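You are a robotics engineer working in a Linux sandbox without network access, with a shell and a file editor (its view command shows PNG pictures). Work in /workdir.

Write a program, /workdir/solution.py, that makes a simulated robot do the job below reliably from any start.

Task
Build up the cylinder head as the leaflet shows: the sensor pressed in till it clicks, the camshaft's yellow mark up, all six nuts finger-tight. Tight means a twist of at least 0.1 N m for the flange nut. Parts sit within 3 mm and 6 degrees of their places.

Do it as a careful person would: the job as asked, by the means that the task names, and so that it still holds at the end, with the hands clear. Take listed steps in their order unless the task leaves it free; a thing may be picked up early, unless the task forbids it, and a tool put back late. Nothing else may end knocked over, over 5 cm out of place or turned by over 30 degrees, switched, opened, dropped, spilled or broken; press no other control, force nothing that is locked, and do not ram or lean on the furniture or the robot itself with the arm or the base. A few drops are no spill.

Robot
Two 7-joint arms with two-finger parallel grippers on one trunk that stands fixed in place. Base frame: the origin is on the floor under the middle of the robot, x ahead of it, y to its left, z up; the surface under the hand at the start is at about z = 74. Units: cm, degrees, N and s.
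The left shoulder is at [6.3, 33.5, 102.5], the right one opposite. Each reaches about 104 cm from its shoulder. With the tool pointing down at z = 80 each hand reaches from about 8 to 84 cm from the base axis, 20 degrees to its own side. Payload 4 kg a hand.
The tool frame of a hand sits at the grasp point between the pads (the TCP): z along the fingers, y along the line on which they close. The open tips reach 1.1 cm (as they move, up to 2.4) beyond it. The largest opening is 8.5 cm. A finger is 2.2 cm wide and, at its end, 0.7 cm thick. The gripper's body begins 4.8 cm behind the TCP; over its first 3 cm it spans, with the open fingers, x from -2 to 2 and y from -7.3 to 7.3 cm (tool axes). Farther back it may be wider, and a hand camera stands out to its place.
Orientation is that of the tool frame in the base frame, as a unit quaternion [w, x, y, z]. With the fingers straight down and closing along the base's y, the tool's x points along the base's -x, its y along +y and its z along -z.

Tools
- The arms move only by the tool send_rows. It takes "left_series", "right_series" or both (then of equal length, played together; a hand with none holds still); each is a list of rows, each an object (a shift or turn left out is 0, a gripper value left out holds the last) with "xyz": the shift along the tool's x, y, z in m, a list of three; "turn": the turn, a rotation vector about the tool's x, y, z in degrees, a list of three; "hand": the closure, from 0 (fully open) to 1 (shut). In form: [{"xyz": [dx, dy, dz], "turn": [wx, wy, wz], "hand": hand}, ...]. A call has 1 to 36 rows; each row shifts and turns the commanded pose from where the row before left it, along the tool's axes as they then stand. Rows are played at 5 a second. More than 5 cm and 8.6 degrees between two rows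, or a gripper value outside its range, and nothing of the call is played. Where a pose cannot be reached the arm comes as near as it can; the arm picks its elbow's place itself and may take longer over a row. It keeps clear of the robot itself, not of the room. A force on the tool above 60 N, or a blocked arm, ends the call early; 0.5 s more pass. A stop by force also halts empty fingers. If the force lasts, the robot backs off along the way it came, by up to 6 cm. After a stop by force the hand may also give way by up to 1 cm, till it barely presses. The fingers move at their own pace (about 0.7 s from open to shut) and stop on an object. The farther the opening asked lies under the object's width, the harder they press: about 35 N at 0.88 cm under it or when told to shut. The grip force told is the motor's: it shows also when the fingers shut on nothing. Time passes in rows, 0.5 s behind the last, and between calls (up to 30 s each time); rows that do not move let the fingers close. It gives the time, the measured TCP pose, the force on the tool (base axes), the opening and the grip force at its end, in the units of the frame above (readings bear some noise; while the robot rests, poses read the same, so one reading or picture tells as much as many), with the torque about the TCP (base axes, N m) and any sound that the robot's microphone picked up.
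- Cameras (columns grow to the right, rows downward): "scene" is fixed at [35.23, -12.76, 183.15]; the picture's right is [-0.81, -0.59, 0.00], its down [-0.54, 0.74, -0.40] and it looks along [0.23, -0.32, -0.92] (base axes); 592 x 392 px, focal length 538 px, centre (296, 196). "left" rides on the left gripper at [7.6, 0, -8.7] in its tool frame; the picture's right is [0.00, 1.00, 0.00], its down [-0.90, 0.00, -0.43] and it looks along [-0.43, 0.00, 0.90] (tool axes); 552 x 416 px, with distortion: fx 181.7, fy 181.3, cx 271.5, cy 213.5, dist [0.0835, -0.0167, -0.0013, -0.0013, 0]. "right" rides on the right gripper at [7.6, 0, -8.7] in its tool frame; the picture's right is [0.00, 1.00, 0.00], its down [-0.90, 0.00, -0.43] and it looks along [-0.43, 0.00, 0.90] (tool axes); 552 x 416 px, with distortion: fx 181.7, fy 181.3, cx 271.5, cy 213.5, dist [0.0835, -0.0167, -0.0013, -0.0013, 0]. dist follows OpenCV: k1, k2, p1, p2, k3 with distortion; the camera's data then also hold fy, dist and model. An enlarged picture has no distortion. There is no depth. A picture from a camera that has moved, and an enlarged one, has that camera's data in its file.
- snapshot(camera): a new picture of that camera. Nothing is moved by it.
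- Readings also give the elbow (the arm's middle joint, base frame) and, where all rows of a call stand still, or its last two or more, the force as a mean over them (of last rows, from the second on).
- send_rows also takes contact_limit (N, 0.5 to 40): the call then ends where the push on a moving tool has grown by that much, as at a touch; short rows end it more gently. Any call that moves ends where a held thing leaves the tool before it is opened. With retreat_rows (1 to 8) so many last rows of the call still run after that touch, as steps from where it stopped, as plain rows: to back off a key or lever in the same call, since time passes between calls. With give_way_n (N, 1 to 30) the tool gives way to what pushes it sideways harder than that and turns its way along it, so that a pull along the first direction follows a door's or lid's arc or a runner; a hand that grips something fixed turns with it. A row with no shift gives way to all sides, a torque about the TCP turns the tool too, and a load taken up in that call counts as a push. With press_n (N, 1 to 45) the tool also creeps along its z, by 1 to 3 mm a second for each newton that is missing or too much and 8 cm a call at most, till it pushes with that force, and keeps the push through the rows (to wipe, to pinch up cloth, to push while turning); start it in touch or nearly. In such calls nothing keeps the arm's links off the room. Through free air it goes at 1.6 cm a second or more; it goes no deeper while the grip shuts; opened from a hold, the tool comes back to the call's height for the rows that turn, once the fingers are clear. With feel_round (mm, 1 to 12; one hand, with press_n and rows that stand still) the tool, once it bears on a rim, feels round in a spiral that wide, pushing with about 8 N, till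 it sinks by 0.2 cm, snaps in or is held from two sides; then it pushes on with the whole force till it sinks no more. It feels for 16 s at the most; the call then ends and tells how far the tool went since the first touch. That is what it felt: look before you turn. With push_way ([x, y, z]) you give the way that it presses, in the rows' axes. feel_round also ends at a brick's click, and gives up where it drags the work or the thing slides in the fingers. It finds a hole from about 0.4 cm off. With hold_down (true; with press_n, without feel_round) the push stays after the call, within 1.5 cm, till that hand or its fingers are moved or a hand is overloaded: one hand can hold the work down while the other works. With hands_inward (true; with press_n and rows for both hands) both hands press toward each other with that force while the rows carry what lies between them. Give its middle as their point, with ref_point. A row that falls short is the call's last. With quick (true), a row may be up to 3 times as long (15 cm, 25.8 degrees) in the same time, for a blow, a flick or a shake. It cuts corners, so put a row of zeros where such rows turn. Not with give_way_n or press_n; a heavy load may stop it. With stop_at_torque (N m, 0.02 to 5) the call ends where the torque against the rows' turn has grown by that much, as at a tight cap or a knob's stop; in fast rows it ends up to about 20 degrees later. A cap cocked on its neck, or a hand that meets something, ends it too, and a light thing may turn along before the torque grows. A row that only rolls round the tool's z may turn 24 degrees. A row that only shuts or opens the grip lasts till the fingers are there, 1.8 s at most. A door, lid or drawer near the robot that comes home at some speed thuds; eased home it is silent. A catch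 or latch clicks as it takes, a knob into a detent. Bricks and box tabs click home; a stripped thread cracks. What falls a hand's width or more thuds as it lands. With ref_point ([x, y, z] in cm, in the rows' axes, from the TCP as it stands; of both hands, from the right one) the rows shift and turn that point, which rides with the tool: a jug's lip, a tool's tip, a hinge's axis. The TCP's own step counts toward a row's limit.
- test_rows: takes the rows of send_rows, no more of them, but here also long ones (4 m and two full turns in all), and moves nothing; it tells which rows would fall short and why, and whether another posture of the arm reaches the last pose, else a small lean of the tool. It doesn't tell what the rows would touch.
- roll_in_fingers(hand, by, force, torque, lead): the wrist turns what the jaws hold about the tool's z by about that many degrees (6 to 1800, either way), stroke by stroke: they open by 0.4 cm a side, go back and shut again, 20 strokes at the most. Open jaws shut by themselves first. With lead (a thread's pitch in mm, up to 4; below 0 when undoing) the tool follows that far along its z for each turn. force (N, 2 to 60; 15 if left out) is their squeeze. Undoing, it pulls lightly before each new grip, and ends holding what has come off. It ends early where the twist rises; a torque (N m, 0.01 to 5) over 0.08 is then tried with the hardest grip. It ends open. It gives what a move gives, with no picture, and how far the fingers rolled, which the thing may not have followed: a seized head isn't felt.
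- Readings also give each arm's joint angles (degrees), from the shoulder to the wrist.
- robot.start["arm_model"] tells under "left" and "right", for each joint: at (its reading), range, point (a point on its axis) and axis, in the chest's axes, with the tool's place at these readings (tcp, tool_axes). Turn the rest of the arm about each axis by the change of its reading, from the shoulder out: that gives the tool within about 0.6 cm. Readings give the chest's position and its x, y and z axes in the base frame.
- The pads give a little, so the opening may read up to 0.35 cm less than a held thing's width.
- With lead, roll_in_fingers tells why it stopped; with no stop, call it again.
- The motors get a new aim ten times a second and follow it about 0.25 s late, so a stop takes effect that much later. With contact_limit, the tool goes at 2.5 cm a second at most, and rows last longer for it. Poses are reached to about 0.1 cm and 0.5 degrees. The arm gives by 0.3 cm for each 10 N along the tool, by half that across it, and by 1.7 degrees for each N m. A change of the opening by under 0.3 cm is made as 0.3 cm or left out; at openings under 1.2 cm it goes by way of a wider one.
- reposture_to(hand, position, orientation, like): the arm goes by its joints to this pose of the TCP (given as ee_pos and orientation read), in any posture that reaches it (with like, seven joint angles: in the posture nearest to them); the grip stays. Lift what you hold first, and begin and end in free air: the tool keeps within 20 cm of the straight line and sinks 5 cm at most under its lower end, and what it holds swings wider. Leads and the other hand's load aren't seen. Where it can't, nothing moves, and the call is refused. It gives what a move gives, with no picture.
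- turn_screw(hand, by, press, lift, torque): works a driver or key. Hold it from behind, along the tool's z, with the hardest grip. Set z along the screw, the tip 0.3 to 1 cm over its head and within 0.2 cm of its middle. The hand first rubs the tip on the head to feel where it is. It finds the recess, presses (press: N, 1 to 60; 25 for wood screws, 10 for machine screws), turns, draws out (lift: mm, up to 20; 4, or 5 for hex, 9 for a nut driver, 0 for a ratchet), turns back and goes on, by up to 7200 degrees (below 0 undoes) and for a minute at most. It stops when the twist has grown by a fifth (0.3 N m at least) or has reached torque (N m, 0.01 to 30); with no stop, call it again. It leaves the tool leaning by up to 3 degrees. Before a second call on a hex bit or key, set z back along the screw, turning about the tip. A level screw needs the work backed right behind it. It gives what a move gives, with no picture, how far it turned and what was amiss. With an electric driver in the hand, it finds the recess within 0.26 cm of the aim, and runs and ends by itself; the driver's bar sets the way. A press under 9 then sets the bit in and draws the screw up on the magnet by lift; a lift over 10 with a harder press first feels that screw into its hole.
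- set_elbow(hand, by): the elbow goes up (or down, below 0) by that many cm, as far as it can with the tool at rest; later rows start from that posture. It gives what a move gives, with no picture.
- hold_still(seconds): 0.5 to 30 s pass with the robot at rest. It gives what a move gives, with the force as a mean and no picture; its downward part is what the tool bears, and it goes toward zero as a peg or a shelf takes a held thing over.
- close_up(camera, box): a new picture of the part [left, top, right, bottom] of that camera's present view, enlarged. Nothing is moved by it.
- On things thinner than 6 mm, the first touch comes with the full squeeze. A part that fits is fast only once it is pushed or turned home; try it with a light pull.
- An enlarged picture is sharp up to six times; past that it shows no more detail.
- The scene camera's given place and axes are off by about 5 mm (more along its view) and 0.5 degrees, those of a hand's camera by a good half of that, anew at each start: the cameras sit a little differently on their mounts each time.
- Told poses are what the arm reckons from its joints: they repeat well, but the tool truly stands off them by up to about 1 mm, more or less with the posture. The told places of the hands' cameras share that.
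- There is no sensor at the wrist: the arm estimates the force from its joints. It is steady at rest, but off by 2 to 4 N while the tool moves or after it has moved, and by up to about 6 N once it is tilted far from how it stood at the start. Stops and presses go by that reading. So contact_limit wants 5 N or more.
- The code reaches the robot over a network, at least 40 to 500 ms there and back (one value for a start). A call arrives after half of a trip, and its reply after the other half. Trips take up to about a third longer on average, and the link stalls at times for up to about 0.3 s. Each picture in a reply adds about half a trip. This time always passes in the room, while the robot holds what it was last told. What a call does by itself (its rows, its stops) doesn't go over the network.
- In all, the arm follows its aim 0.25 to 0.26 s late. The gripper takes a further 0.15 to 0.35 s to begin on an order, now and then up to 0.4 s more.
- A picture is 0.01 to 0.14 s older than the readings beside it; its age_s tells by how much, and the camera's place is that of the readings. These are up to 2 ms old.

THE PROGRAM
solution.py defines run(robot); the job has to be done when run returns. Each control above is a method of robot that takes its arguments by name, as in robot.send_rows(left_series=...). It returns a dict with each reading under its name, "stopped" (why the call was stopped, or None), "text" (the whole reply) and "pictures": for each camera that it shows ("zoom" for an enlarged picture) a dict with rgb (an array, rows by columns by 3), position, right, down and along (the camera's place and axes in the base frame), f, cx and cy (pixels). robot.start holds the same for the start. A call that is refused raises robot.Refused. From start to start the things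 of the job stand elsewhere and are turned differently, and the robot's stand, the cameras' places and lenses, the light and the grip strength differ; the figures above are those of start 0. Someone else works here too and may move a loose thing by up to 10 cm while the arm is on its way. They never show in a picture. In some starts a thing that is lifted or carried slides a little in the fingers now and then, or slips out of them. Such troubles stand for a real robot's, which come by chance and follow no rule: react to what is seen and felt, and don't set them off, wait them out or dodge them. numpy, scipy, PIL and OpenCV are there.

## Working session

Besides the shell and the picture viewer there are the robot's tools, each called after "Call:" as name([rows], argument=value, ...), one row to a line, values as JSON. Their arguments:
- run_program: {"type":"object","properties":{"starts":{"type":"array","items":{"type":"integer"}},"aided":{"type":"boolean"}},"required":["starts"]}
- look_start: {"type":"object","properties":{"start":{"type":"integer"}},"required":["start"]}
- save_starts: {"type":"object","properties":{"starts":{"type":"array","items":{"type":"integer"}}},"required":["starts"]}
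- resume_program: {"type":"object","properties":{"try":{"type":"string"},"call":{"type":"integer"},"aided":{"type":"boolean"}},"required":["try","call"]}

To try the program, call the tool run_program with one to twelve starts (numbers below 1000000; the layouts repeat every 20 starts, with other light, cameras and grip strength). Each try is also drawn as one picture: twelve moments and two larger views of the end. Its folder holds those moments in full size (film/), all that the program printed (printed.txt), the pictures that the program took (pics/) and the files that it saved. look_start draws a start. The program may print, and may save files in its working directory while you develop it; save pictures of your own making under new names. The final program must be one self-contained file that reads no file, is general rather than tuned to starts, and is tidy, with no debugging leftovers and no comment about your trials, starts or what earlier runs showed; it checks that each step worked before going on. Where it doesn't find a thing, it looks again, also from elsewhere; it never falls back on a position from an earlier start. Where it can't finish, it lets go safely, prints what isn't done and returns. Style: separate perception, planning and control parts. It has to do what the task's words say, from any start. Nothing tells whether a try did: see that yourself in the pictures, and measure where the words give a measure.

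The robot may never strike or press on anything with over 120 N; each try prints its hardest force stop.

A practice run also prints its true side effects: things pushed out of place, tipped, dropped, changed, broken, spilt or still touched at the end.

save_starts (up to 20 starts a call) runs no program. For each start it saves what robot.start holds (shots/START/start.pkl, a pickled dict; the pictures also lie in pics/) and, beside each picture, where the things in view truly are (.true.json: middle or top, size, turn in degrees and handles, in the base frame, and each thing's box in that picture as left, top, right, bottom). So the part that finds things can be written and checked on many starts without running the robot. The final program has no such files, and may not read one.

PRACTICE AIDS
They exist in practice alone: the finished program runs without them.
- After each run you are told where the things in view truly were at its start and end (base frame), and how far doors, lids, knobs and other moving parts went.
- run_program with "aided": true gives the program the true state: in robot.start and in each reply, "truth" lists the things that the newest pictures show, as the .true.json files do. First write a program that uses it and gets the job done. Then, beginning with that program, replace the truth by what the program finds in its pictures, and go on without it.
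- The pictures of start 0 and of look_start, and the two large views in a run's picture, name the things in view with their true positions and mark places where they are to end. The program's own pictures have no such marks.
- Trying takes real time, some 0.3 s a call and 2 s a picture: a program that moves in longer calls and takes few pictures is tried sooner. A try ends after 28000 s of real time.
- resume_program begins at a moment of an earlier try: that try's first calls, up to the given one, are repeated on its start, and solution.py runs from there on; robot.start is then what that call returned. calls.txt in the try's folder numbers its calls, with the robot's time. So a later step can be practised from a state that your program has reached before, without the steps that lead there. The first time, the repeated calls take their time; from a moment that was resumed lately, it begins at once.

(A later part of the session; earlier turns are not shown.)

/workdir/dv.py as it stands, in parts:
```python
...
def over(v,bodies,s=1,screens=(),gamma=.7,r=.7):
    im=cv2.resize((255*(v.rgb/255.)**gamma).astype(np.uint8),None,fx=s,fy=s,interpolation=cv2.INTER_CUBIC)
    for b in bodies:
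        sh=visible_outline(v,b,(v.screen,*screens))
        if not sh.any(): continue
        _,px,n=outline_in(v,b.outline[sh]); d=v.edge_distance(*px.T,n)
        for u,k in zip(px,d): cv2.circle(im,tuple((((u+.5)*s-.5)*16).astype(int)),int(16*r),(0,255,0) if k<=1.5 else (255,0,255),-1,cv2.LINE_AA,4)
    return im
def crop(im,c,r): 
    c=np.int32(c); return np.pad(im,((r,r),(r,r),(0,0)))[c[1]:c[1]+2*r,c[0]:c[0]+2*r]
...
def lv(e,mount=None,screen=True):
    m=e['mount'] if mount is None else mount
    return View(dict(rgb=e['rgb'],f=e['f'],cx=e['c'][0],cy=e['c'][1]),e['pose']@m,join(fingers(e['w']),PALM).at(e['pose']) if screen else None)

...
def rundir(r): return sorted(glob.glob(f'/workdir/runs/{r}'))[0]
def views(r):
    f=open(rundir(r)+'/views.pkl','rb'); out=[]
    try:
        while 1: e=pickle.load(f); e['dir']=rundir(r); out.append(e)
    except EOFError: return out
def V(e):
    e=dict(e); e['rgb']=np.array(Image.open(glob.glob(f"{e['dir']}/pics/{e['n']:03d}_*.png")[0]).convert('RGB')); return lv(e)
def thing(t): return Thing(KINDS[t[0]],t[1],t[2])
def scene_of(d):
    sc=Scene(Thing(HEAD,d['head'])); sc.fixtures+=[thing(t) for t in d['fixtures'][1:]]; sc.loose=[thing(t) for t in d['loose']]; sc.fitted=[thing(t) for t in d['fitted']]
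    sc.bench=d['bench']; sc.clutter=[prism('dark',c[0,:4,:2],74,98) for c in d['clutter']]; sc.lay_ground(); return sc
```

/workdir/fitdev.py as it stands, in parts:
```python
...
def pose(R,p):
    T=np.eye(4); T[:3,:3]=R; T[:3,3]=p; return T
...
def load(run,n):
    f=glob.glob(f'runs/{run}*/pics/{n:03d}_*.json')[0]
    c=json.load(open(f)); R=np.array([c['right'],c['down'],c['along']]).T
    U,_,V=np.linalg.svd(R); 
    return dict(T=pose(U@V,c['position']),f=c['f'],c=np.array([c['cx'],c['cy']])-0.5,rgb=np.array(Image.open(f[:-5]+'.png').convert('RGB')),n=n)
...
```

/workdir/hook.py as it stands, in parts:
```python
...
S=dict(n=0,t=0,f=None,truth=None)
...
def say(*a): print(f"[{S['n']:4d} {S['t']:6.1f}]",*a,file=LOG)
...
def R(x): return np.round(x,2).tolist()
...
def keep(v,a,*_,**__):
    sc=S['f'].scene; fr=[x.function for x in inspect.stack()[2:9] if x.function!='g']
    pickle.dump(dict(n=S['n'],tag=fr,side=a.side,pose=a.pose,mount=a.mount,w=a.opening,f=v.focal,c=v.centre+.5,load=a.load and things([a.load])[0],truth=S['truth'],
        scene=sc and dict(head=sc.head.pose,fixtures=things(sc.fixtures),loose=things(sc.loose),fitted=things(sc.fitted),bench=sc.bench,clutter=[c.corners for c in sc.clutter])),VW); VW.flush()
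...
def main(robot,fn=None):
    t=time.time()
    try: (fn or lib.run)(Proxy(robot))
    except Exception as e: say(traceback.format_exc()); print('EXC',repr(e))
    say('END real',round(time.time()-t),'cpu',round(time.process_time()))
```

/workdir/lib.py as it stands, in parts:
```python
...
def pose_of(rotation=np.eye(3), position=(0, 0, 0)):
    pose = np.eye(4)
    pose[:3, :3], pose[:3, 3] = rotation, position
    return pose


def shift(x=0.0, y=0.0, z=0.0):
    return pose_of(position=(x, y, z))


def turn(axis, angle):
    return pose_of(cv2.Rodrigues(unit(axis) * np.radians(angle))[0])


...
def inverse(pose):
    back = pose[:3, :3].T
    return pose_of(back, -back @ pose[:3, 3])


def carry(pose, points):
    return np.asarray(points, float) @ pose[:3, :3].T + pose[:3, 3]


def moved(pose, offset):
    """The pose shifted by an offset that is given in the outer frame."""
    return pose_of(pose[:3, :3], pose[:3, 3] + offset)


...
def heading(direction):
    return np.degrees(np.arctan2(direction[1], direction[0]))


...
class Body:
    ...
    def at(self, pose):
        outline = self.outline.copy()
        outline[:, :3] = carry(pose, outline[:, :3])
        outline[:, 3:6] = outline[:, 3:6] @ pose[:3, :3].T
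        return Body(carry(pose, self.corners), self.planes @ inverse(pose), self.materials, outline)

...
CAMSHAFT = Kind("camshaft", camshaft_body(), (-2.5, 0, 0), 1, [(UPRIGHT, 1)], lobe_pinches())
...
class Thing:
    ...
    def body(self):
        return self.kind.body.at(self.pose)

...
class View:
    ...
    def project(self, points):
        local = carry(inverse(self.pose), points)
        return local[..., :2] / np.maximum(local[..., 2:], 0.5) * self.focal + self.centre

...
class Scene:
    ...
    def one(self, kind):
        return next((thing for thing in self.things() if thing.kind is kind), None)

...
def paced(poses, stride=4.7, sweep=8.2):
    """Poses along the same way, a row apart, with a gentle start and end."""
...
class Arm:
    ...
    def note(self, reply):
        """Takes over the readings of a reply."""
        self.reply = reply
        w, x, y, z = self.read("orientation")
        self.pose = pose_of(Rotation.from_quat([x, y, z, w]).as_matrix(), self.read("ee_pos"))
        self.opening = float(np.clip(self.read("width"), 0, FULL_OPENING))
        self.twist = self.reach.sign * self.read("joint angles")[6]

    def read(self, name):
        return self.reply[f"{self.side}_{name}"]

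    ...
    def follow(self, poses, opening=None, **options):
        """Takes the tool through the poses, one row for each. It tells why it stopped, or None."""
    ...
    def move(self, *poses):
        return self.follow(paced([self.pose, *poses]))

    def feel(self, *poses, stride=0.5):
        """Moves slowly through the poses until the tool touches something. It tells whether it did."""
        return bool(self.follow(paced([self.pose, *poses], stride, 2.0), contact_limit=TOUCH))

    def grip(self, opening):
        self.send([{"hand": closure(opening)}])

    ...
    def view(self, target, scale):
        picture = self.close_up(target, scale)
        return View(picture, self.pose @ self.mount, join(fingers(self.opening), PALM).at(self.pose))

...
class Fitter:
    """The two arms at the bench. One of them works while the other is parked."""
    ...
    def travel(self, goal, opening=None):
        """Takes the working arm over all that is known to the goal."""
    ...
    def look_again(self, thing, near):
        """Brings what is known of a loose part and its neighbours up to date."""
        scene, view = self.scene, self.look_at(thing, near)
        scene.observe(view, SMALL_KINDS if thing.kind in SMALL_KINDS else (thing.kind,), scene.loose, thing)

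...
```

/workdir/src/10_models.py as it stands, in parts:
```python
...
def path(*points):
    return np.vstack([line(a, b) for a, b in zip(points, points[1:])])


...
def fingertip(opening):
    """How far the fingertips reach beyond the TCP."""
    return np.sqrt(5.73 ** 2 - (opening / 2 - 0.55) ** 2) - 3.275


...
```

```bash
cd /workdir; python3 -c "
import pickle,numpy as np
s=pickle.load(open('shots/0/start.pkl','rb'))
print(s['arm_model']['right']); print(s['arm_model']['left']); print([k for k in s])
"; grep -n "TAKE" runs/016_start10/log.txt | cut -c1-220
```

```text
{'at': [11.14, 9.63, 44.38, 81.49, -6.74, 91.56, -147.34], 'range': [[-175.0, 175.0], [-126.0, 126.0], [-175.0, 175.0], [2.0, 145.0], [-175.0, 175.0], [-117.0, 117.0], [-175.0, 175.0]], 'point': [[6.0, -33.0, -12.84], [6.1, -33.53, 0.0], [9.68, -33.47, 20.74], [13.48, -32.26, 41.41], [31.37, -42.97, 41.91], [40.29, -48.67, 42.2], [40.31, -48.65, 25.45]], 'axis': [[0.0, 0.0, 1.0], [-0.1932, 0.9812, 0.0], [-0.1642, -0.0323, -0.9859], [0.5385, 0.8345, -0.117], [-0.8417, 0.5393, -0.0275], [0.5395, 0.842, 0.0003], [-0.0003, -0.0001, 1.0]], 'slides': [False, False, False, False, False, False, False], 'tcp': [40.31, -48.65, 11.25], 'tool_axes': [[-1.0, -0.0002, -0.0003], [-0.0002, 1.0, 0.0001], [0.0003, 0.0001, -1.0]]}
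{'at': [32.61, 43.22, -9.64, 37.98, 6.65, 99.14, 141.39], 'range': [[-175.0, 175.0], [-126.0, 126.0], [-175.0, 175.0], [2.0, 145.0], [-175.0, 175.0], [-117.0, 117.0], [-175.0, 175.0]], 'point': [[6.0, 33.0, -12.84], [6.29, 33.45, 0.0], [18.77, 26.22, 15.33], [30.5, 17.97, 30.73], [46.18, 4.65, 34.12], [54.34, -1.89, 35.8], [54.33, -1.91, 19.06]], 'axis': [[0.0, 0.0, -1.0], [0.5389, 0.8423, 0.0], [0.5769, -0.3691, 0.7287], [0.6341, 0.7647, -0.1147], [0.7716, -0.616, 0.1589], [0.624, 0.7815, -0.0004], [-0.0002, -0.0003, -1.0]], 'slides': [False, False, False, False, False, False, False], 'tcp': [54.32, -1.92, 4.85], 'tool_axes': [[-1.0, 0.0, 0.0002], [0.0, 1.0, -0.0003], [-0.0002, -0.0003, -1.0]]}
['stopped', 'text', 't', 'left_ee_pos', 'left_orientation', 'left_ft_force', 'left_ft_torque', 'left_width', 'left_gripper_force', 'left_joint angles', 'left_elbow', 'right_ee_pos', 'right_orientation', 'right_ft_force', 'right_ft_torque', 'right_width', 'right_gripper_force', 'right_joint angles', 'right_elbow', 'chest position', 'chest axes', 'pictures', 'arm_model']
5:[  28   35.6] TAKE r adjuster[-9.07, -13.64, 1.6] up[0.0, 0.0, 1.0] s0.81 cost 1.78 w 1.2 lean 0 0 hold [0.0, 0.0, 4.4] -> [-7.0, -2.2, 5.71]
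17:[  44   62.5] TAKE r adjuster[9.79, 9.85, 1.6] up[0.0, -0.0, 1.0] s0.85 cost 1.78 w 1.2 lean 0 0 hold [0.0, 0.0, 4.4] -> [-3.5, -2.2, 5.71]
29:[  60   87.8] TAKE r adjuster[-44.46, -6.79, 1.61] up[0.0, -0.0, 1.0] s0.80 cost 2.03 w 1.2 lean 15 15 hold [-0.39, -0.0, 4.46] -> [3.5, -2.2, 5.6]
41:[  76  112.6] TAKE r adjuster[-35.01, 8.45, 1.6] up[0.0, 0.0, 1.0] s0.83 cost 2.29 w 1.2 lean 15 15 hold [-0.39, -0.0, 4.46] -> [7.0, -2.2, 5.6]
53:[  92  140.6] TAKE r follower[-10.73, 19.01, 0.62] up[-0.0, -0.0, 1.0] s0.85 cost 1.52 w 5.9 lean 0 0 hold [0.5, 0.0, 2.14] -> [-7.0, 0.0, 8.2]
65:[ 108  163.7] TAKE r follower[-6.27, 10.64, 0.63] up[-0.0, -0.0, 1.0] s0.84 cost 1.52 w 5.9 lean 0 0 hold [-0.5, -0.0, 2.14] -> [-3.5, 0.0, 8.2]
77:[ 124  187.3] TAKE r follower[-28.4, -9.85, 1.4] up[0.0, -0.0, 1.0] s0.79 cost 1.76 w 5.9 lean 0 0 hold [-0.5, -0.0, 2.14] -> [3.5, 0.0, 8.2]
89:[ 140  217.7] TAKE r follower[-33.06, 18.25, 0.65] up[-0.0, -0.0, 1.0] s0.85 cost 5.28 w 1.4 lean 15 15 hold [1.84, 0.0, 3.46] -> [20.07, 21.13, 0.0]
99:[ 154  242.3] TAKE r follower[20.1, 21.26, 0.65] up[-0.0, 0.0, 1.0] s0.84 cost 1.77 w 5.9 lean 15 15 hold [0.1, 0.0, 2.44] -> [7.0, -0.0, 8.2]
111:[ 170  269.7] TAKE r sensor[-15.6, 11.46, 0.9] up[-1.0, 0.0, 0.0] s0.80 cost 6.21 w 1.9 lean 0 0 hold [1.25, 0.0, 1.84] -> [18.23, 20.14, 0.94]
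121:[ 184  291.9] TAKE r sensor[19.15, 20.47, 0.93] up[-1.0, -0.0, 0.0] s0.70 cost 3.13 w 1.9 lean 60 30 hold [0.13, 0.0, 3.12] -> [8.8, 4.6, 8.45]
135:[ 204  326.8] TAKE r camshaft[23.03, 2.27, 3.9] up[-0.0, 0.01, 1.0] s0.72 cost 1.59 w 3.0 lean 0 0 hold [-3.5, 0.21, 1.92] -> [0.0, 0.0, 11.3]
147:[ 220  357.3] TAKE r cap[8.54, 16.47, 0.95] up[-0.0, -0.0, 1.0] s0.90 cost 1.16 w 1.8 lean 0 0 hold [0.0, 0.0, 3.64] -> [10.5, 0.0, 11.47]
159:[ 236  381.8] TAKE r cap[38.82, 5.97, 0.93] up[0.0, -0.0, 1.0] s0.83 cost 1.18 w 6.6 lean 0 0 hold [0.0, -0.0, 2.2] -> [-10.5, 0.0, 11.3]
171:[ 252  408.5] TAKE r cap[5.12, -12.44, 0.92] up[0.0, -0.0, 1.0] s0.83 cost 1.57 w 6.6 lean 0 0 hold [0.5, 0.0, 2.2] -> [-0.0, -0.0, 11.3]
183:[ 268  435.6] TAKE r nut[47.48, -3.99, 0.49] up[-0.0, 0.0, 1.0] s0.89 cost 1.01 w 1.3 lean 0 0 hold [-0.0, 0.0, 2.8] -> [-0.0, 2.4, 13.8]
196:[ 284  460.4] TAKE r nut[46.94, 14.46, 0.48] up[0.0, -0.0, 1.0] s0.85 cost 1.01 w 1.3 lean 0 0 hold [0.0, 0.0, 2.8] -> [-0.0, -2.4, 13.8]
208:[ 300  484.4] TAKE r nut[39.01, -3.33, 0.48] up[-0.0, 0.0, 1.0] s0.87 cost 1.04 w 1.3 lean 0 0 hold [0.0, -0.0, 2.8] -> [10.5, -2.4, 13.8]
220:[ 316  507.7] TAKE r nut[33.34, -12.96, 0.49] up[-0.0, 0.0, 1.0] s0.89 cost 1.25 w 1.3 lean 15 15 hold [0.67, -0.0, 2.86] -> [10.5, 2.4, 13.8]
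232:[ 332  530.5] TAKE r nut[12.96, -13.07, 0.49] up[-0.0, 0.0, 1.0] s0.87 cost 1.25 w 1.3 lean 15 15 hold [0.67, 0.0, 2.86] -> [-10.5, 2.4, 13.8]
244:[ 348  554.8] TAKE r nut[37.51, -12.62, 0.49] up[0.0, 0.0, 1.0] s0.87 cost 1.25 w 1.3 lean 15 15 hold [0.67, 0.0, 2.86] -> [-10.5, -2.4, 13.8]
```

```bash
cd /workdir; sed -n 135,146p runs/016_start10/log.txt | cut -c1-220; cat mont.py; cat > a1.py <<'E'
from dv import *
L=views('016_start10')
ims=[]
for e in L:
    if 200<=e['n']<=219:
        print(e['n'],e['tag'][:3],e['w'])
        v=V(e)
        b=[thing(e['load']).body.at(e['pose'])] if e['load'] else []
        ims.append(over(v,b,1))
rows=[np.hstack(ims[i:i+2]) for i in range(0,4,2)]
Image.fromarray(np.vstack(rows)).save('v/a.png')
E
python3 a1.py
```

```text
[ 204  326.8] TAKE r camshaft[23.03, 2.27, 3.9] up[-0.0, 0.01, 1.0] s0.72 cost 1.59 w 3.0 lean 0 0 hold [-3.5, 0.21, 1.92] -> [0.0, 0.0, 11.3]
[ 206  331.9]    . send_rows r 7 {'contact_limit': 6.0} [23.11, 3.34, 6.41] F [-0.3, -0.9, 0.3] w 5.0  
[ 207  333.2]    . send_rows r 4 {'contact_limit': 6.0} [22.95, 3.29, 5.84] F [-0.4, -0.7, 0.2] w 5.0  
[ 209  336.2]   held w 3.0 F [0.4, -1.5, -6.7] M [0.06, -0.05, -0.11]
[ 210  336.2]   inhand s 0.88 [-0.03, -0.01, -0.12, 0.12, 0.48, -0.11]
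[ 212  342.2]   inhand s 0.33 [0.08, -0.01, 0.14, -0.03, -0.34, 0.32]
[ 212  342.2]   head s 0.78 496 [-0.1, 0.02, -0.0, 0.0, -0.0, 0.0]
[ 213  343.7]    . send_rows r 4 {'contact_limit': 6.0} [-3.56, -0.3, 18.22] F [-0.3, -1.3, -6.2] w 2.6  
[ 214  348.1]    . send_rows r 20 {'contact_limit': 6.0} [-3.56, -0.1, 13.42] F [1.3, -0.9, -4.1] w 2.6 stopped in row 19 (right hand): the force on the tool change 
[ 214  348.1]   put 0.18
[ 218  353.7]   seated s 0.66 [0.11, 0.05, -0.11, 0.02, -0.03, 0.08]
[ 220  357.3]   looked cap[8.67, 16.3, 0.98] up[0.0, 0.0, 1.0] s0.91 => ['cap[8.54, 16.47, 0.95] up[-0.0, -0.0, 1.0] s0.90']
import sys
from PIL import Image, ImageDraw
def mont(files,out,cols=3,scale=1.0,label=True):
    ims=[Image.open(f).convert('RGB') if isinstance(f,str) else Image.fromarray(f) for f in files]
    w=int(max(i.width for i in ims)*scale); h=int(max(i.height for i in ims)*scale)
    rows=(len(ims)+cols-1)//cols
    W=Image.new('RGB',(w*cols,h*rows))
    for k,im in enumerate(ims):
        im=im.resize((int(im.width*scale),int(im.height*scale)),Image.LANCZOS)
        if label and isinstance(files[k],str): ImageDraw.Draw(im).text((3,3),files[k].split('/')[-1][:-4],fill=(255,255,0))
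        W.paste(im,((k%cols)*w,(k//cols)*h))
    W.save(out)
if __name__=='__main__':
    mont(sys.argv[4:],sys.argv[1],int(sys.argv[2]),float(sys.argv[3]))
204 ['look_at', 'look_again', 'choose'] 8.47Traceback (most recent call last):
  File "/workdir/a1.py", line 7, in <module>
    v=V(e)
  File "/workdir/dv.py", line 39, in V
    e=dict(e); e['rgb']=np.array(Image.open(glob.glob(f"{e['dir']}/pics/{e['n']:03d}_*.png")[0]).convert('RGB')); return lv(e)
                                            ~~~~~~~~~~~~~~~~~~~~~~~~~~~~~~~~~~~~~~~~~~~~~~~~^^^
IndexError: list index out of range
```

View /workdir/v/a.png

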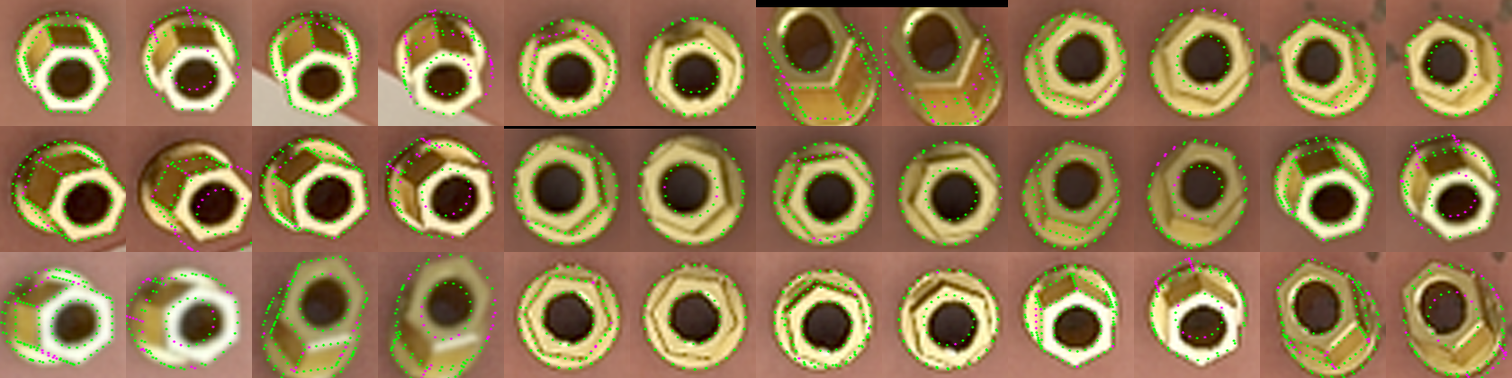

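```bash
cd /workdir; ls runs/016_start10/pics | head -8; ls runs/016_start10/pics | wc -l; ls runs/016_start10/pics | tail -4; python3 -c "
from dv import *
L=views('016_start10'); print(len(L),[e['n'] for e in L][:12])"; grep -c "close_up\|snapshot" runs/016_start10/calls.txt; head -14 runs/016_start10/calls.txt; du -sh runs; df -h . | tail -1
```

```text
000_left.json
000_left.png
000_right.json
000_right.png
000_scene.json
000_scene.png
001_zoom.json
001_zoom.png
210
401_zoom.json
401_zoom.png
407_zoom.json
407_zoom.png
99 [7, 9, 10, 11, 12, 13, 15, 16, 17, 18, 19, 21]
102
1 0.1 s close_up
2 7.2 s send_rows
3 7.2 s close_up
4 11.3 s send_rows
5 11.3 s snapshot
6 15.5 s send_rows
7 15.6 s close_up
8 17.4 s send_rows
9 17.5 s close_up
10 17.9 s close_up
11 18.7 s close_up
12 19.1 s close_up
13 19.7 s close_up
14 22.8 s send_rows
429M	runs
/dev/vda        252G  2.0G   80G   3% /
```

```bash
cd /workdir; ls runs/016_start10/pics/*.png | xargs -n1 basename | tr '\n' ' ' | cut -c1-900; echo; grep "close_up\|snapshot" runs/016_start10/calls.txt | awk '{printf $1" "}'
```

```text
000_left.png 000_right.png 000_scene.png 001_zoom.png 004_zoom.png 006_scene.png 008_zoom.png 011_zoom.png 012_zoom.png 013_zoom.png 014_zoom.png 015_zoom.png 018_zoom.png 019_zoom.png 020_zoom.png 021_zoom.png 022_zoom.png 025_zoom.png 026_zoom.png 027_zoom.png 028_zoom.png 029_zoom.png 030_zoom.png 033_zoom.png 040_zoom.png 043_zoom.png 050_zoom.png 053_zoom.png 060_zoom.png 063_zoom.png 070_zoom.png 073_zoom.png 080_zoom.png 083_zoom.png 090_zoom.png 093_zoom.png 100_zoom.png 103_zoom.png 110_zoom.png 112_zoom.png 119_zoom.png 122_zoom.png 128_zoom.png 131_zoom.png 138_zoom.png 140_zoom.png 147_zoom.png 149_zoom.png 156_zoom.png 159_zoom.png 165_zoom.png 168_zoom.png 174_zoom.png 177_zoom.png 183_zoom.png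 190_zoom.png 192_zoom.png 199_zoom.png 201_zoom.png 208_zoom.png 210_zoom.png 217_zoom.png 223_zoom.png 226_zoom.png 232_zoom.png 239_zoom.png 245_zoom.png 248_zoom.png 254_zoom.png 

1 3 5 7 9 10 11 12 13 15 16 17 18 19 21 22 23 24 25 26 28 34 36 42 44 50 52 58 60 66 68 74 76 82 84 90 92 98 100 106 108 114 116 122 124 130 132 138 140 146 148 154 160 162 168 170 176 178 184 190 192 198 204 210 212 218 220 226 228 234 236 242 244 250 252 258 260 266 268 274 276 282 284 290 292 298 300 306 308 314 316 322 324 330 332 338 340 346 348 354 356 362 
```

```bash
cd /workdir; python3 - <<'E'
s=open('dv.py').read()
old=s[s.index('def V(e):'):s.index('def thing(t)')]
new='''from functools import lru_cache
@lru_cache
def picmap(d):
    ns=[int(l.split()[0]) for l in open(d+'/calls.txt') if 'close_up' in l or 'snapshot' in l]
    fs=sorted([f for f in glob.glob(d+'/pics/*.png') if '/000_' not in f],key=lambda f:int(f.split('/')[-1].split('_')[0]))
    return dict(zip(ns,fs))
def V(e):
    e=dict(e)
    e['rgb']=cv2.imdecode(e['png'],1) if 'png' in e else np.array(Image.open(picmap(e['dir'])[e['n']]).convert('RGB'))
    return lv(e)
'''
open('dv.py','w').write(s.replace(old,new))
s=open('hook.py').read()
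s=s.replace("pickle.dump(dict(n=S['n'],tag=fr,","pickle.dump(dict(n=S['n'],png=cv2.imencode('.png',v.rgb)[1],tag=fr,")
open('hook.py','w').write(s)
E
python3 a1.py
```

```text
204 ['look_at', 'look_again', 'choose'] 8.47
210 ['look_at_load', 'put', 'fit'] 3.0
212 ['look_at_load', 'put', 'fit'] 2.6
218 ['look_at', 'check', 'fit'] 8.52
```

View /workdir/v/a.png

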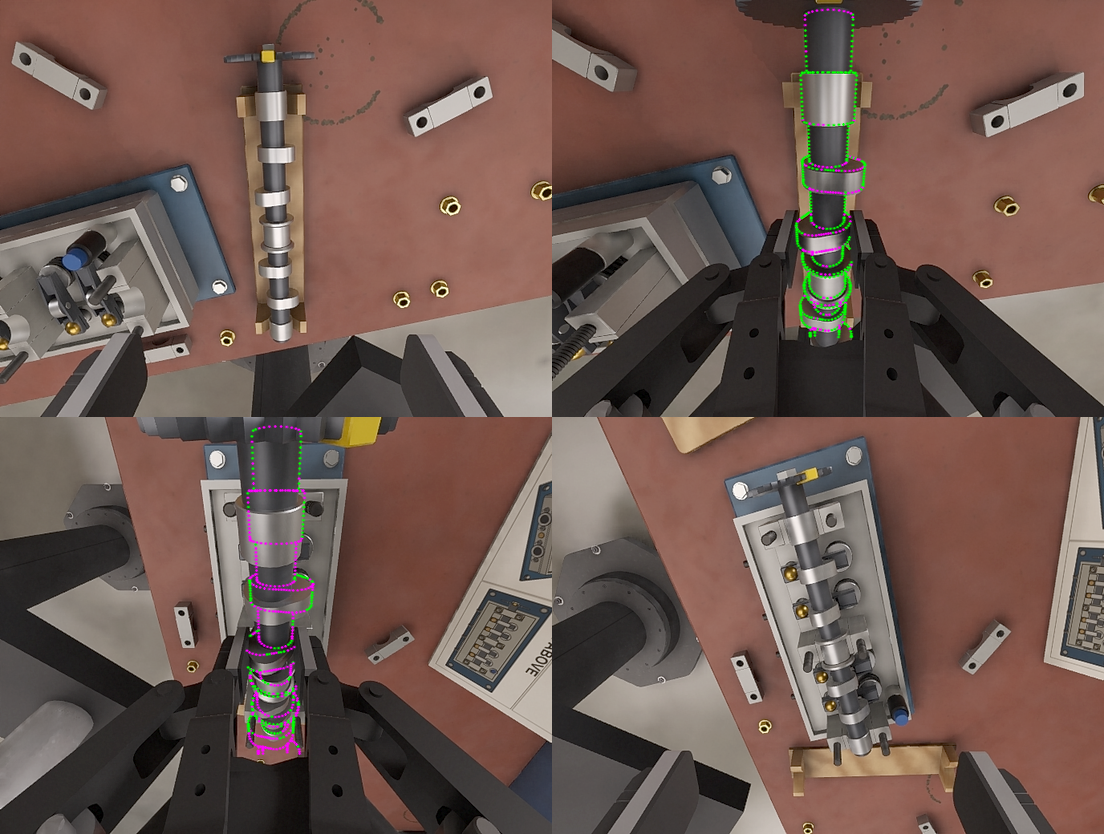

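```bash
cd /workdir; cat > a1.py <<'E'
from dv import *
np.set_printoptions(suppress=True,precision=2,linewidth=200)
L=views('016_start10')
for e in L:
    if 200<=e['n']<=219:
        for t in e['truth'] or []:
            if 'cam' in t.get('name',''): 
                print(e['n'],{k:v for k,v in t.items() if 'box' not in k}, carry(inverse(e['pose']),t.get('middle',t.get('position'))))
E
python3 a1.py
```

```text
Traceback (most recent call last):
  File "/workdir/a1.py", line 8, in <module>
    print(e['n'],{k:v for k,v in t.items() if 'box' not in k}, carry(inverse(e['pose']),t.get('middle',t.get('position'))))
                                                               ~~~~~^^^^^^^^^^^^^^^^^^^^^^^^^^^^^^^^^^^^^^^^^^^^^^^^^^^^^^
  File "/workdir/lib.py", line 51, in carry
    return np.asarray(points, float) @ pose[:3, :3].T + pose[:3, 3]
           ~~~~~~~~~~~~~~~~~~~~~~~~~~^~~~~~~~~~~~~~~~
ValueError: matmul: Input operand 0 does not have enough dimensions (has 0, gufunc core with signature (n?,k),(k,m?)->(n?,m?) requires 1)
```

```bash
cd /workdir; cat > a1.py <<'E'
from dv import *
np.set_printoptions(suppress=True,precision=2,linewidth=200)
L=views('016_start10')
for e in L:
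    if 200<=e['n']<=219:
        for t in e['truth'] or []:
            if 'cam' in t.get('name',''): 
                print(e['n'],{k:v for k,v in t.items() if 'box' not in k}, e['pose'][:3,3],heading(e['pose'][:3,0]))
E
python3 a1.py
```

```text
204 {'name': 'camshaft', 'centre': [36.0, -59.0, 78.1], 'size': [26.5, 6.6, 6.6], 'yaw': 122.0, 'tilt': 0, 'foot_top_z': [74.8, 81.4]} [ 37.55 -62.08 100.85] -59.95425900827922
210 {'name': 'camshaft', 'centre': [36.0, -59.1, 82.0], 'size': [26.5, 6.6, 6.6], 'yaw': 122.0, 'tilt': 1, 'foot_top_z': [78.6, 85.5]} [ 37.24 -60.92  83.78] -57.71906243602319
212 {'name': 'camshaft', 'centre': [52.1, -41.1, 90.1], 'size': [26.5, 6.6, 6.6], 'yaw': -135.0, 'tilt': 37, 'foot_top_z': [81.8, 98.5]} [ 53.59 -39.72  92.9 ] 44.61872467829099
218 {'name': 'camshaft', 'centre': [52.1, -41.2, 85.3], 'size': [26.5, 6.6, 6.6], 'yaw': -135.0, 'tilt': 35, 'foot_top_z': [80.7, 89.9]} [ 54.83 -39.36 108.34] 30.18808387357246
```

```bash
cd /workdir; cat > a2.py <<'E'
from dv import *
np.set_printoptions(suppress=True,precision=2,linewidth=200)
L=views(sys.argv[1])
for e in L:
    if e['load'] and e['truth']:
        t=thing(e['load']); b=t.kind.body.points; c=carry(t.pose,(b.min(0)+b.max(0))/2)
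        T=min(e['truth'],key=lambda x:np.linalg.norm(carry(inverse(e['pose']),x['centre'])-c) if 'centre' in x else 99)
        d=carry(inverse(e['pose']),T['centre'])
        if np.linalg.norm(d-c)<3: print(e['n'],T['name'][:14],'w',e['w'],'true',d,'-belief',d-c,'tilt',T['tilt'])
E
python3 a2.py 016_start10
```

```text
34 lash adjuster w 1.2 true [ 0.09 -0.13  2.47] -belief [ 0.11 -0.13 -0.08] tilt 2
36 lash adjuster w 1.2 true [ 0.05 -0.1   2.51] -belief [ 0.09 -0.09  0.02] tilt 0
50 lash adjuster w 1.2 true [ 0.03 -0.13  2.41] -belief [ 0.02 -0.13 -0.14] tilt 2
52 lash adjuster w 1.2 true [ 0.2  -0.08  2.43] -belief [ 0.2  -0.07 -0.04] tilt 0
66 lash adjuster w 1.2 true [ 0.22 -0.17  2.62] -belief [ 0.18 -0.17 -0.09] tilt 3
68 lash adjuster w 1.2 true [ 0.27 -0.02  2.63] -belief [ 0.21  0.01 -0.08] tilt 0
82 lash adjuster w 1.2 true [ 0.08 -0.13  2.62] -belief [ 0.   -0.13 -0.11] tilt 1
84 lash adjuster w 1.2 true [-0.05 -0.11  2.71] -belief [-0.06 -0.13  0.01] tilt 0
98 roller followe w 5.88 true [ 0.57 -0.17  1.2 ] -belief [ 0.09 -0.17 -0.11] tilt 0
100 roller followe w 5.88 true [ 0.54 -0.01  1.23] -belief [ 0.06 -0.03 -0.03] tilt 0
114 roller followe w 5.88 true [-0.43 -0.19  1.19] -belief [ 0.04 -0.19 -0.13] tilt 0
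116 roller followe w 5.88 true [-0.38 -0.11  1.23] -belief [ 0.11 -0.15 -0.07] tilt 0
130 roller followe w 5.88 true [-0.18 -0.1   1.2 ] -belief [ 0.3  -0.1  -0.16] tilt 0
132 roller followe w 5.88 true [-0.45 -0.04  1.19] -belief [-0.09 -0.01 -0.05] tilt 1
146 roller followe w 1.4 true [ 2.07 -0.16  2.61] -belief [ 0.04 -0.16 -0.02] tilt 0
148 roller followe w 1.4 true [ 2.17 -0.03  2.56] -belief [ 0.21 -0.02 -0.12] tilt 1
160 roller followe w 5.88 true [-0.14 -0.13  1.58] -belief [-0.07 -0.13 -0.02] tilt 0
162 roller followe w 5.88 true [ 0.06 -0.06  1.58] -belief [ 0.15 -0.1  -0.03] tilt 0
210 camshaft w 3.0 true [-2.21  0.06  1.77] -belief [ 0.06 -0.15 -0.12] tilt 1
212 camshaft w 2.6 true [-2.02 -0.06  2.81] -belief [ 0.28 -0.27  1.04] tilt 37
226 bearing cap w 1.8 true [ 0.16 -0.11  2.71] -belief [ 0.17 -0.11 -0.05] tilt 0
228 bearing cap w 1.8 true [ 0.07 -0.1   2.77] -belief [ 0.12 -0.11 -0.15] tilt 1
242 bearing cap w 6.6 true [ 0.02 -0.1   1.28] -belief [ 0.1  -0.1  -0.09] tilt 0
244 bearing cap w 6.6 true [ 0.01 -0.08  1.27] -belief [ 0.19 -0.07 -0.19] tilt 1
258 bearing cap w 6.6 true [ 0.51 -0.18  1.2 ] -belief [-0.03 -0.18 -0.1 ] tilt 0
260 bearing cap w 6.6 true [ 0.68 -0.08  1.14] -belief [ 0.26 -0.08 -0.23] tilt 1
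274 flange nut w 1.27 true [-0.02 -0.13  2.18] -belief [ 0.01 -0.13 -0.05] tilt 0
276 flange nut w 1.27 true [ 0.02 -0.18  2.14] -belief [ 0.26 -0.17 -0.35] tilt 3
290 flange nut w 1.27 true [ 0.02 -0.17  2.12] -belief [ 0.04 -0.17 -0.11] tilt 0
292 flange nut w 1.27 true [ 0.06 -0.16  2.19] -belief [ 0.24 -0.16 -0.34] tilt 3
338 flange nut w 1.27 true [ 0.68 -0.07  2.22] -belief [ 0.16 -0.07 -0.05] tilt 0
340 flange nut w 1.27 true [ 0.58 -0.14  2.12] -belief [ 0.07 -0.14 -0.26] tilt 1
354 flange nut w 1.27 true [ 0.6  -0.13  2.24] -belief [ 0.09 -0.13 -0.04] tilt 0
356 flange nut w 1.27 true [ 0.59 -0.18  2.18] -belief [ 0.15 -0.17 -0.15] tilt 1
```

```bash
cd /workdir; cat >> hook.py <<'E'
def resumed(robot,run,n):
    """a Fitter with the state that the run had at its last view before call n"""
    import dv,os,types
    L=[e for e in dv.views(run) if e['n']<=n+1]; d=dv.rundir(run)
    st=pickle.load(open(d+'/start.pkl' if os.path.exists(d+'/start.pkl') else f"/workdir/shots/{int(d.split('start')[-1])}/start.pkl",'rb'))
    now=robot.start; robot.start=st; f=Fitter(robot); S['n']=n
    for side,a in f.arms.items():
        a.note(now); m=[e['mount'] for e in L if e['side']==side]
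        if m: a.mount=m[-1]
    e=L[-1]; f.arm=f.arms[e['side']]; f.scene=dv.scene_of(e['scene']); f.arm.load=e['load'] and dv.thing(e['load'])
    return f
def truth(name,near=None):
    L=[t for t in S['truth'] or [] if name in t['name']]
    return [{k:t[k] for k in('centre','yaw','tilt','foot_top_z')} for t in L if near is None or np.linalg.norm(np.subtract(t['centre'],near))<4]
E
python3 - <<'E'
s=open('/workdir/hook.py').read()
s=s.replace("    t=time.time()\n    try:","    t=time.time(); pickle.dump(robot.start,open('start.pkl','wb'))\n    try:")
open('/workdir/hook.py','w').write(s)
E
cat > solution.py <<'E'
import sys; sys.path.insert(0,'/workdir')
import hook
from hook import *
def exp(robot):
    hook.VERB=False
    f=resumed(robot,'016_start10',203); arm=f.arm; sc=f.scene
    cam=sc.one(CAMSHAFT); f.look_again(cam,arm.pose); cam=sc.one(CAMSHAFT)
    def tell(tag):
        v=arm.view(carry(arm.pose,(3,0,2)),14); t=truth('camshaft')[0]
        say(tag,'w',arm.opening,t,R(carry(inverse(arm.pose),t['centre'])),'M',arm.read('ft_torque'))
    for x,spin,width,depth in ((-5.25,0,1.88,1.2),(-3.5,38,2.6,1.0),(-3.5,0,3.0,1.4)):
        y={1.88:0,2.6:0,3.0:-.21}[width]
        tool=cam.pose@shift(x)@turn(X,spin)@shift(0,y,0)@turn(Y,180)@shift(z=depth-fingertip(width))
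        f.travel(tool@shift(z=-4),5.0); arm.move(tool@shift(z=-.7)); arm.move(tool); tell('before')
        arm.grip(0); tell('gripped')
        up=moved(arm.pose,8*Z); arm.move(up); tell('lifted')
        far=moved(up,[5,15,0])@turn(Z,0)
        far=pose_of(turn(Z,40)[:3,:3]@up[:3,:3],far[:3,3])
        arm.follow(paced([arm.pose,far],3,5)); tell('far'); arm.follow(paced([arm.pose,up],3,5)); tell('back')
        arm.note(robot.hold_still(seconds=8)); tell('waited')
        arm.feel(tool); arm.grip(5.0); arm.move(tool@shift(z=-4)); tell('left')
def run(robot): hook.main(robot,exp)
E
```

```text
(no output)
```

Call:
resume_program(try="016_start10", call=203, aided=true)

```text
start 10: the program ran to its end; ended at 413 s after 56 calls; force stops 2, the hardest at 75 N; side effects: none; picture: runs/017_start10/film.png
truly, at the start (base frame, cm): lash adjuster middle [77.8, -5.8, 75.8], turned 122.0 degrees; roller follower middle [64.2, -15.0, 75.8], turned 73.0 degrees; lash adjuster middle [48.0, -26.0, 75.8], turned -6.0 degrees; roller follower middle [72.3, -48.0, 74.9], turned -180.0 degrees; lash adjuster middle [51.4, -56.1, 75.8], turned 97.0 degrees; roller follower middle [87.4, -31.6, 74.9], turned 79.0 degrees; lash adjuster middle [81.9, -23.4, 75.8], turned -166.0 degrees; roller follower middle [63.2, -45.2, 74.9], turned 151.0 degrees; camshaft middle [36.0, -59.0, 78.1], turned 122.0 degrees; bearing cap middle [38.9, -37.0, 74.9], turned -45.0 degrees; bearing cap middle [56.9, -59.8, 74.9], turned -91.0 degrees; bearing cap middle [28.1, -73.9, 74.9], turned 148.0 degrees; flange nut middle [15.9, -59.9, 74.6], turned 138.0 degrees; flange nut middle [14.9, -73.0, 74.6], turned -132.0 degrees; flange nut middle [32.9, -42.1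, 74.6], turned -170.0 degrees; flange nut middle [28.4, -85.7, 74.6], turned 144.0 degrees
truly, at the end (base frame, cm): lash adjuster middle [47.2, -43.0, 80.8], turned 133.0 degrees; roller follower middle [48.7, -44.6, 83.1], turned -135.0 degrees; lash adjuster middle [54.7, -35.6, 80.8], turned 27.0 degrees; roller follower middle [56.2, -37.1, 83.1], turned -135.0 degrees; lash adjuster middle [52.2, -38.1, 80.8], turned -173.0 degrees; roller follower middle [46.3, -47.0, 83.1], turned -135.0 degrees; lash adjuster middle [44.8, -45.4, 80.8], turned 106.0 degrees; roller follower middle [53.7, -39.6, 83.1], turned -135.0 degrees; camshaft middle [26.1, -63.5, 76.3], turned 98.0 degrees; bearing cap middle [38.9, -37.0, 74.9], turned -45.0 degrees; bearing cap middle [56.9, -59.8, 74.9], turned -91.0 degrees; bearing cap middle [21.2, -78.4, 74.9], turned -141.0 degrees; flange nut middle [15.9, -59.9, 74.6], turned 138.0 degrees; flange nut middle [14.9, -73.0, 74.6], turned -132.0 degrees; flange nut middle [32.9, -42.1, 74.6], turned -170.0 degrees; flange nut middle [18.7, -67.9, 74.6], turned -64.0 degrees
```

```bash
cd /workdir; cut -c1-250 runs/017_start10/log.txt
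```

```text
[ 205  328.5]   looked camshaft[23.03, 2.27, 3.9] up[-0.0, 0.01, 1.0] s0.72 => ['camshaft[23.03, 2.27, 3.9] up[-0.0, 0.01, 1.0] s0.72']
[ 209  333.7] before w 5.0 {'centre': [36.0, -59.0, 78.1], 'yaw': 122.0, 'tilt': 0, 'foot_top_z': [74.8, 81.4]} [-3.96, -0.17, 1.02] M [0.04, -0.19, -0.16]
[ 211  335.4] gripped w 1.88 {'centre': [36.0, -59.0, 78.1], 'yaw': 122.0, 'tilt': 0, 'foot_top_z': [74.8, 81.4]} [-3.97, -0.16, 1.03] M [0.05, -0.19, -0.13]
[ 213  336.8] lifted w 1.88 {'centre': [36.0, -59.1, 86.0], 'yaw': 122.0, 'tilt': 1, 'foot_top_z': [82.6, 89.5]} [-3.93, -0.17, 1.08] M [-0.05, -0.17, -0.1]
[ 215  339.6] far w 2.08 {'centre': [38.2, -49.1, 86.3], 'yaw': 154.0, 'tilt': 4, 'foot_top_z': [82.3, 90.2]} [-3.9, -0.4, 1.11] M [-0.47, -0.27, -1.8]
[ 217  342.2] back w 1.88 {'centre': [37.9, -55.9, 84.9], 'yaw': 127.0, 'tilt': 4, 'foot_top_z': [80.9, 88.9]} [-3.92, -0.21, 1.4] M [-0.35, -0.06, -0.17]
[ 218  350.9]    . hold_stil r 0 {'seconds': 8} [19.76, 4.14, 12.19] F [0.3, 0.1, -5.5] w 1.88  
[ 219  350.9] waited w 1.88 {'centre': [37.9, -55.9, 84.9], 'yaw': 127.0, 'tilt': 4, 'foot_top_z': [80.9, 88.9]} [-3.91, -0.2, 1.41] M [-0.33, -0.04, -0.17]
[ 220  355.4]    . send_rows r 19 {'contact_limit': 6.0} [23.51, 5.02, 5.28] F [0.9, 1.1, -2.9] w 1.88  
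[ 223  357.9] left w 5.0 {'centre': [36.1, -59.1, 78.1], 'yaw': 122.0, 'tilt': 3, 'foot_top_z': [74.6, 81.6]} [-3.83, -0.26, 5.04] M [-0.07, 0.08, -0.15]
[ 227  362.9] before w 5.0 {'centre': [36.1, -59.1, 78.1], 'yaw': 122.0, 'tilt': 3, 'foot_top_z': [74.6, 81.6]} [-2.16, -0.13, 1.08] M [0.14, -0.08, 0.01]
[ 229  364.8] gripped w 2.55 {'centre': [36.1, -59.1, 78.1], 'yaw': 122.0, 'tilt': 3, 'foot_top_z': [74.6, 81.6]} [-2.17, -0.15, 1.08] M [0.19, 0.02, 0.01]
[ 231  366.3] lifted w 2.55 {'centre': [36.1, -59.1, 86.1], 'yaw': 122.0, 'tilt': 3, 'foot_top_z': [82.5, 89.6]} [-2.23, -0.14, 1.07] M [-0.19, -0.12, -0.09]
[ 233  369.2] far w 2.75 {'centre': [41.1, -49.4, 86.9], 'yaw': 142.0, 'tilt': 11, 'foot_top_z': [82.0, 91.9]} [-1.97, -0.74, 1.15] M [-1.13, -0.67, -0.75]
[ 234  371.1]    . send_rows r 10  [12.25, -0.77, 14.16] F [1.3, 1.1, -6.1] w 2.75 stopped in row 7 (right hand): the force on the tool passed  {'stops so far': '1, the hardest at 60 N'}
[ 235  371.1] back w 2.75 {'centre': [40.0, -50.5, 85.0], 'yaw': 155.0, 'tilt': 47, 'foot_top_z': [72.7, 97.2]} [-1.4, -0.71, 3.28] M [-0.12, -0.43, -0.19]
[ 236  379.8]    . hold_stil r 0 {'seconds': 8} [12.41, -0.74, 14.14] F [0.5, 2.1, -5.1] w 2.75  {'stops so far': '1, the hardest at 60 N'}
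[ 237  379.8] waited w 2.75 {'centre': [39.9, -50.6, 84.9], 'yaw': 154.0, 'tilt': 47, 'foot_top_z': [72.7, 97.2]} [-1.41, -0.69, 3.42] M [0.01, -0.29, -0.23]
[ 238  381.0]    . send_rows r 31 {'contact_limit': 6.0} [12.45, -0.7, 14.13] F [-0.6, -0.3, -6.6] w 2.75 stopped in row 3 (right hand): the force on the tool changed {'stops so far': '1, the hardest at 60 N'}
[ 239  382.1]    . send_rows r 1  [12.45, -0.69, 14.23] F [0.0, -1.0, 1.7] w 5.08  {'stops so far': '1, the hardest at 60 N'}
[ 240  383.6]    . send_rows r 5  [14.72, 0.05, 12.2] F [-3.0, 2.1, 2.5] w 5.0 stopped in row 4 (right hand): the force on the tool passed  {'stops so far': '2, the hardest at 75 N'}
[ 241  383.6] left w 5.0 {'centre': [26.1, -63.5, 76.3], 'yaw': 98.0, 'tilt': 160, 'foot_top_z': [71.0, 81.6]} [-1.89, 9.24, 18.4] M [0.02, -0.07, -0.15]
[ 242  386.5]    . send_rows r 11  [22.98, 3.29, 9.02] F [-0.5, -1.3, 0.0] w 5.05  {'stops so far': '2, the hardest at 75 N'}
[ 243  387.7]    . send_rows r 3  [23.02, 3.36, 5.53] F [-0.3, -0.1, 0.4] w 5.05  {'stops so far': '2, the hardest at 75 N'}
[ 244  388.6]    . send_rows r 2  [23.08, 3.28, 4.88] F [-0.3, -0.4, 0.3] w 5.05  {'stops so far': '2, the hardest at 75 N'}
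[ 245  388.6] before w 5.05 {'centre': [26.1, -63.5, 76.3], 'yaw': 98.0, 'tilt': 160, 'foot_top_z': [71.0, 81.6]} [-3.71, 10.7, 2.69] M [0.19, -0.11, -0.08]
[ 246  390.3]    . send_rows r 1  [23.08, 3.28, 4.88] F [-0.2, -0.4, 0.3] w 0.0  {'stops so far': '2, the hardest at 75 N'}
[ 247  390.3] gripped w 0.0 {'centre': [26.1, -63.5, 76.3], 'yaw': 98.0, 'tilt': 160, 'foot_top_z': [71.0, 81.6]} [-3.72, 10.71, 2.69] M [0.18, -0.1, -0.08]
[ 248  391.8]    . send_rows r 4  [23.09, 3.19, 12.9] F [0.2, -1.4, 0.3] w 0.0  {'stops so far': '2, the hardest at 75 N'}
[ 249  391.8] lifted w 0.0 {'centre': [26.1, -63.5, 76.3], 'yaw': 98.0, 'tilt': 160, 'foot_top_z': [71.0, 81.6]} [-3.65, 10.55, 10.69] M [0.33, -0.13, -0.19]
[ 250  394.6]    . send_rows r 11  [12.21, -2.16, 13.14] F [-20.5, -43.9, 5.9] w 0.0  {'stops so far': '2, the hardest at 75 N'}
[ 251  394.6] far w 0.0 {'centre': [26.1, -63.5, 76.3], 'yaw': 98.0, 'tilt': 160, 'foot_top_z': [71.0, 81.6]} [-9.89, 17.32, 11.82] M [0.64, -0.19, -0.45]
[ 252  397.5]    . send_rows r 11  [19.78, 1.65, 12.15] F [0.2, -1.6, 0.6] w 0.0  {'stops so far': '2, the hardest at 75 N'}
[ 253  397.5] back w 0.0 {'centre': [26.1, -63.5, 76.3], 'yaw': 98.0, 'tilt': 160, 'foot_top_z': [71.0, 81.6]} [-1.18, 13.88, 9.42] M [0.25, -0.01, -0.15]
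[ 254  406.1]    . hold_stil r 0 {'seconds': 8} [19.76, 1.65, 12.16] F [0.2, -1.6, 0.6] w 0.0  {'stops so far': '2, the hardest at 75 N'}
[ 255  406.1] waited w 0.0 {'centre': [26.1, -63.5, 76.3], 'yaw': 98.0, 'tilt': 160, 'foot_top_z': [71.0, 81.6]} [-1.19, 13.89, 9.43] M [0.25, -0.01, -0.13]
[ 256  410.6]    . send_rows r 19 {'contact_limit': 6.0} [23.03, 3.27, 4.91] F [-0.2, -0.8, 0.2] w 0.0  {'stops so far': '2, the hardest at 75 N'}
[ 257  412.1]    . send_rows r 1  [23.02, 3.27, 4.91] F [-0.1, -0.8, 0.2] w 4.95  {'stops so far': '2, the hardest at 75 N'}
[ 258  413.3]    . send_rows r 3  [22.95, 3.29, 8.85] F [-0.2, -2.0, 0.0] w 4.95  {'stops so far': '2, the hardest at 75 N'}
[ 259  413.3] left w 4.95 {'centre': [26.1, -63.5, 76.3], 'yaw': 98.0, 'tilt': 160, 'foot_top_z': [71.0, 81.6]} [-3.91, 10.71, 6.58] M [0.39, -0.03, -0.1]
[ 259  413.3] END real 73 cpu 2
```

```bash
cd /workdir
cat > a1.py <<'E'
from dv import *
L=views('016_start10')
ims=[]
for e in L:
    if e['load'] and 'nut' in e['load'][0]:
        v=V(e); t=thing(e['load']); c=v.project(carry(e['pose'],t.middle))
        ims.append(np.vstack([crop(over(v,b,3,gamma=.9),c*3,180) for b in ([],[t.body.at(e['pose'])])]))
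Image.fromarray(np.hstack([ims[i] for i in (0,1,2,6)])).save('v/a.png')
E
python3 a1.py
```

```text
(no output)
```

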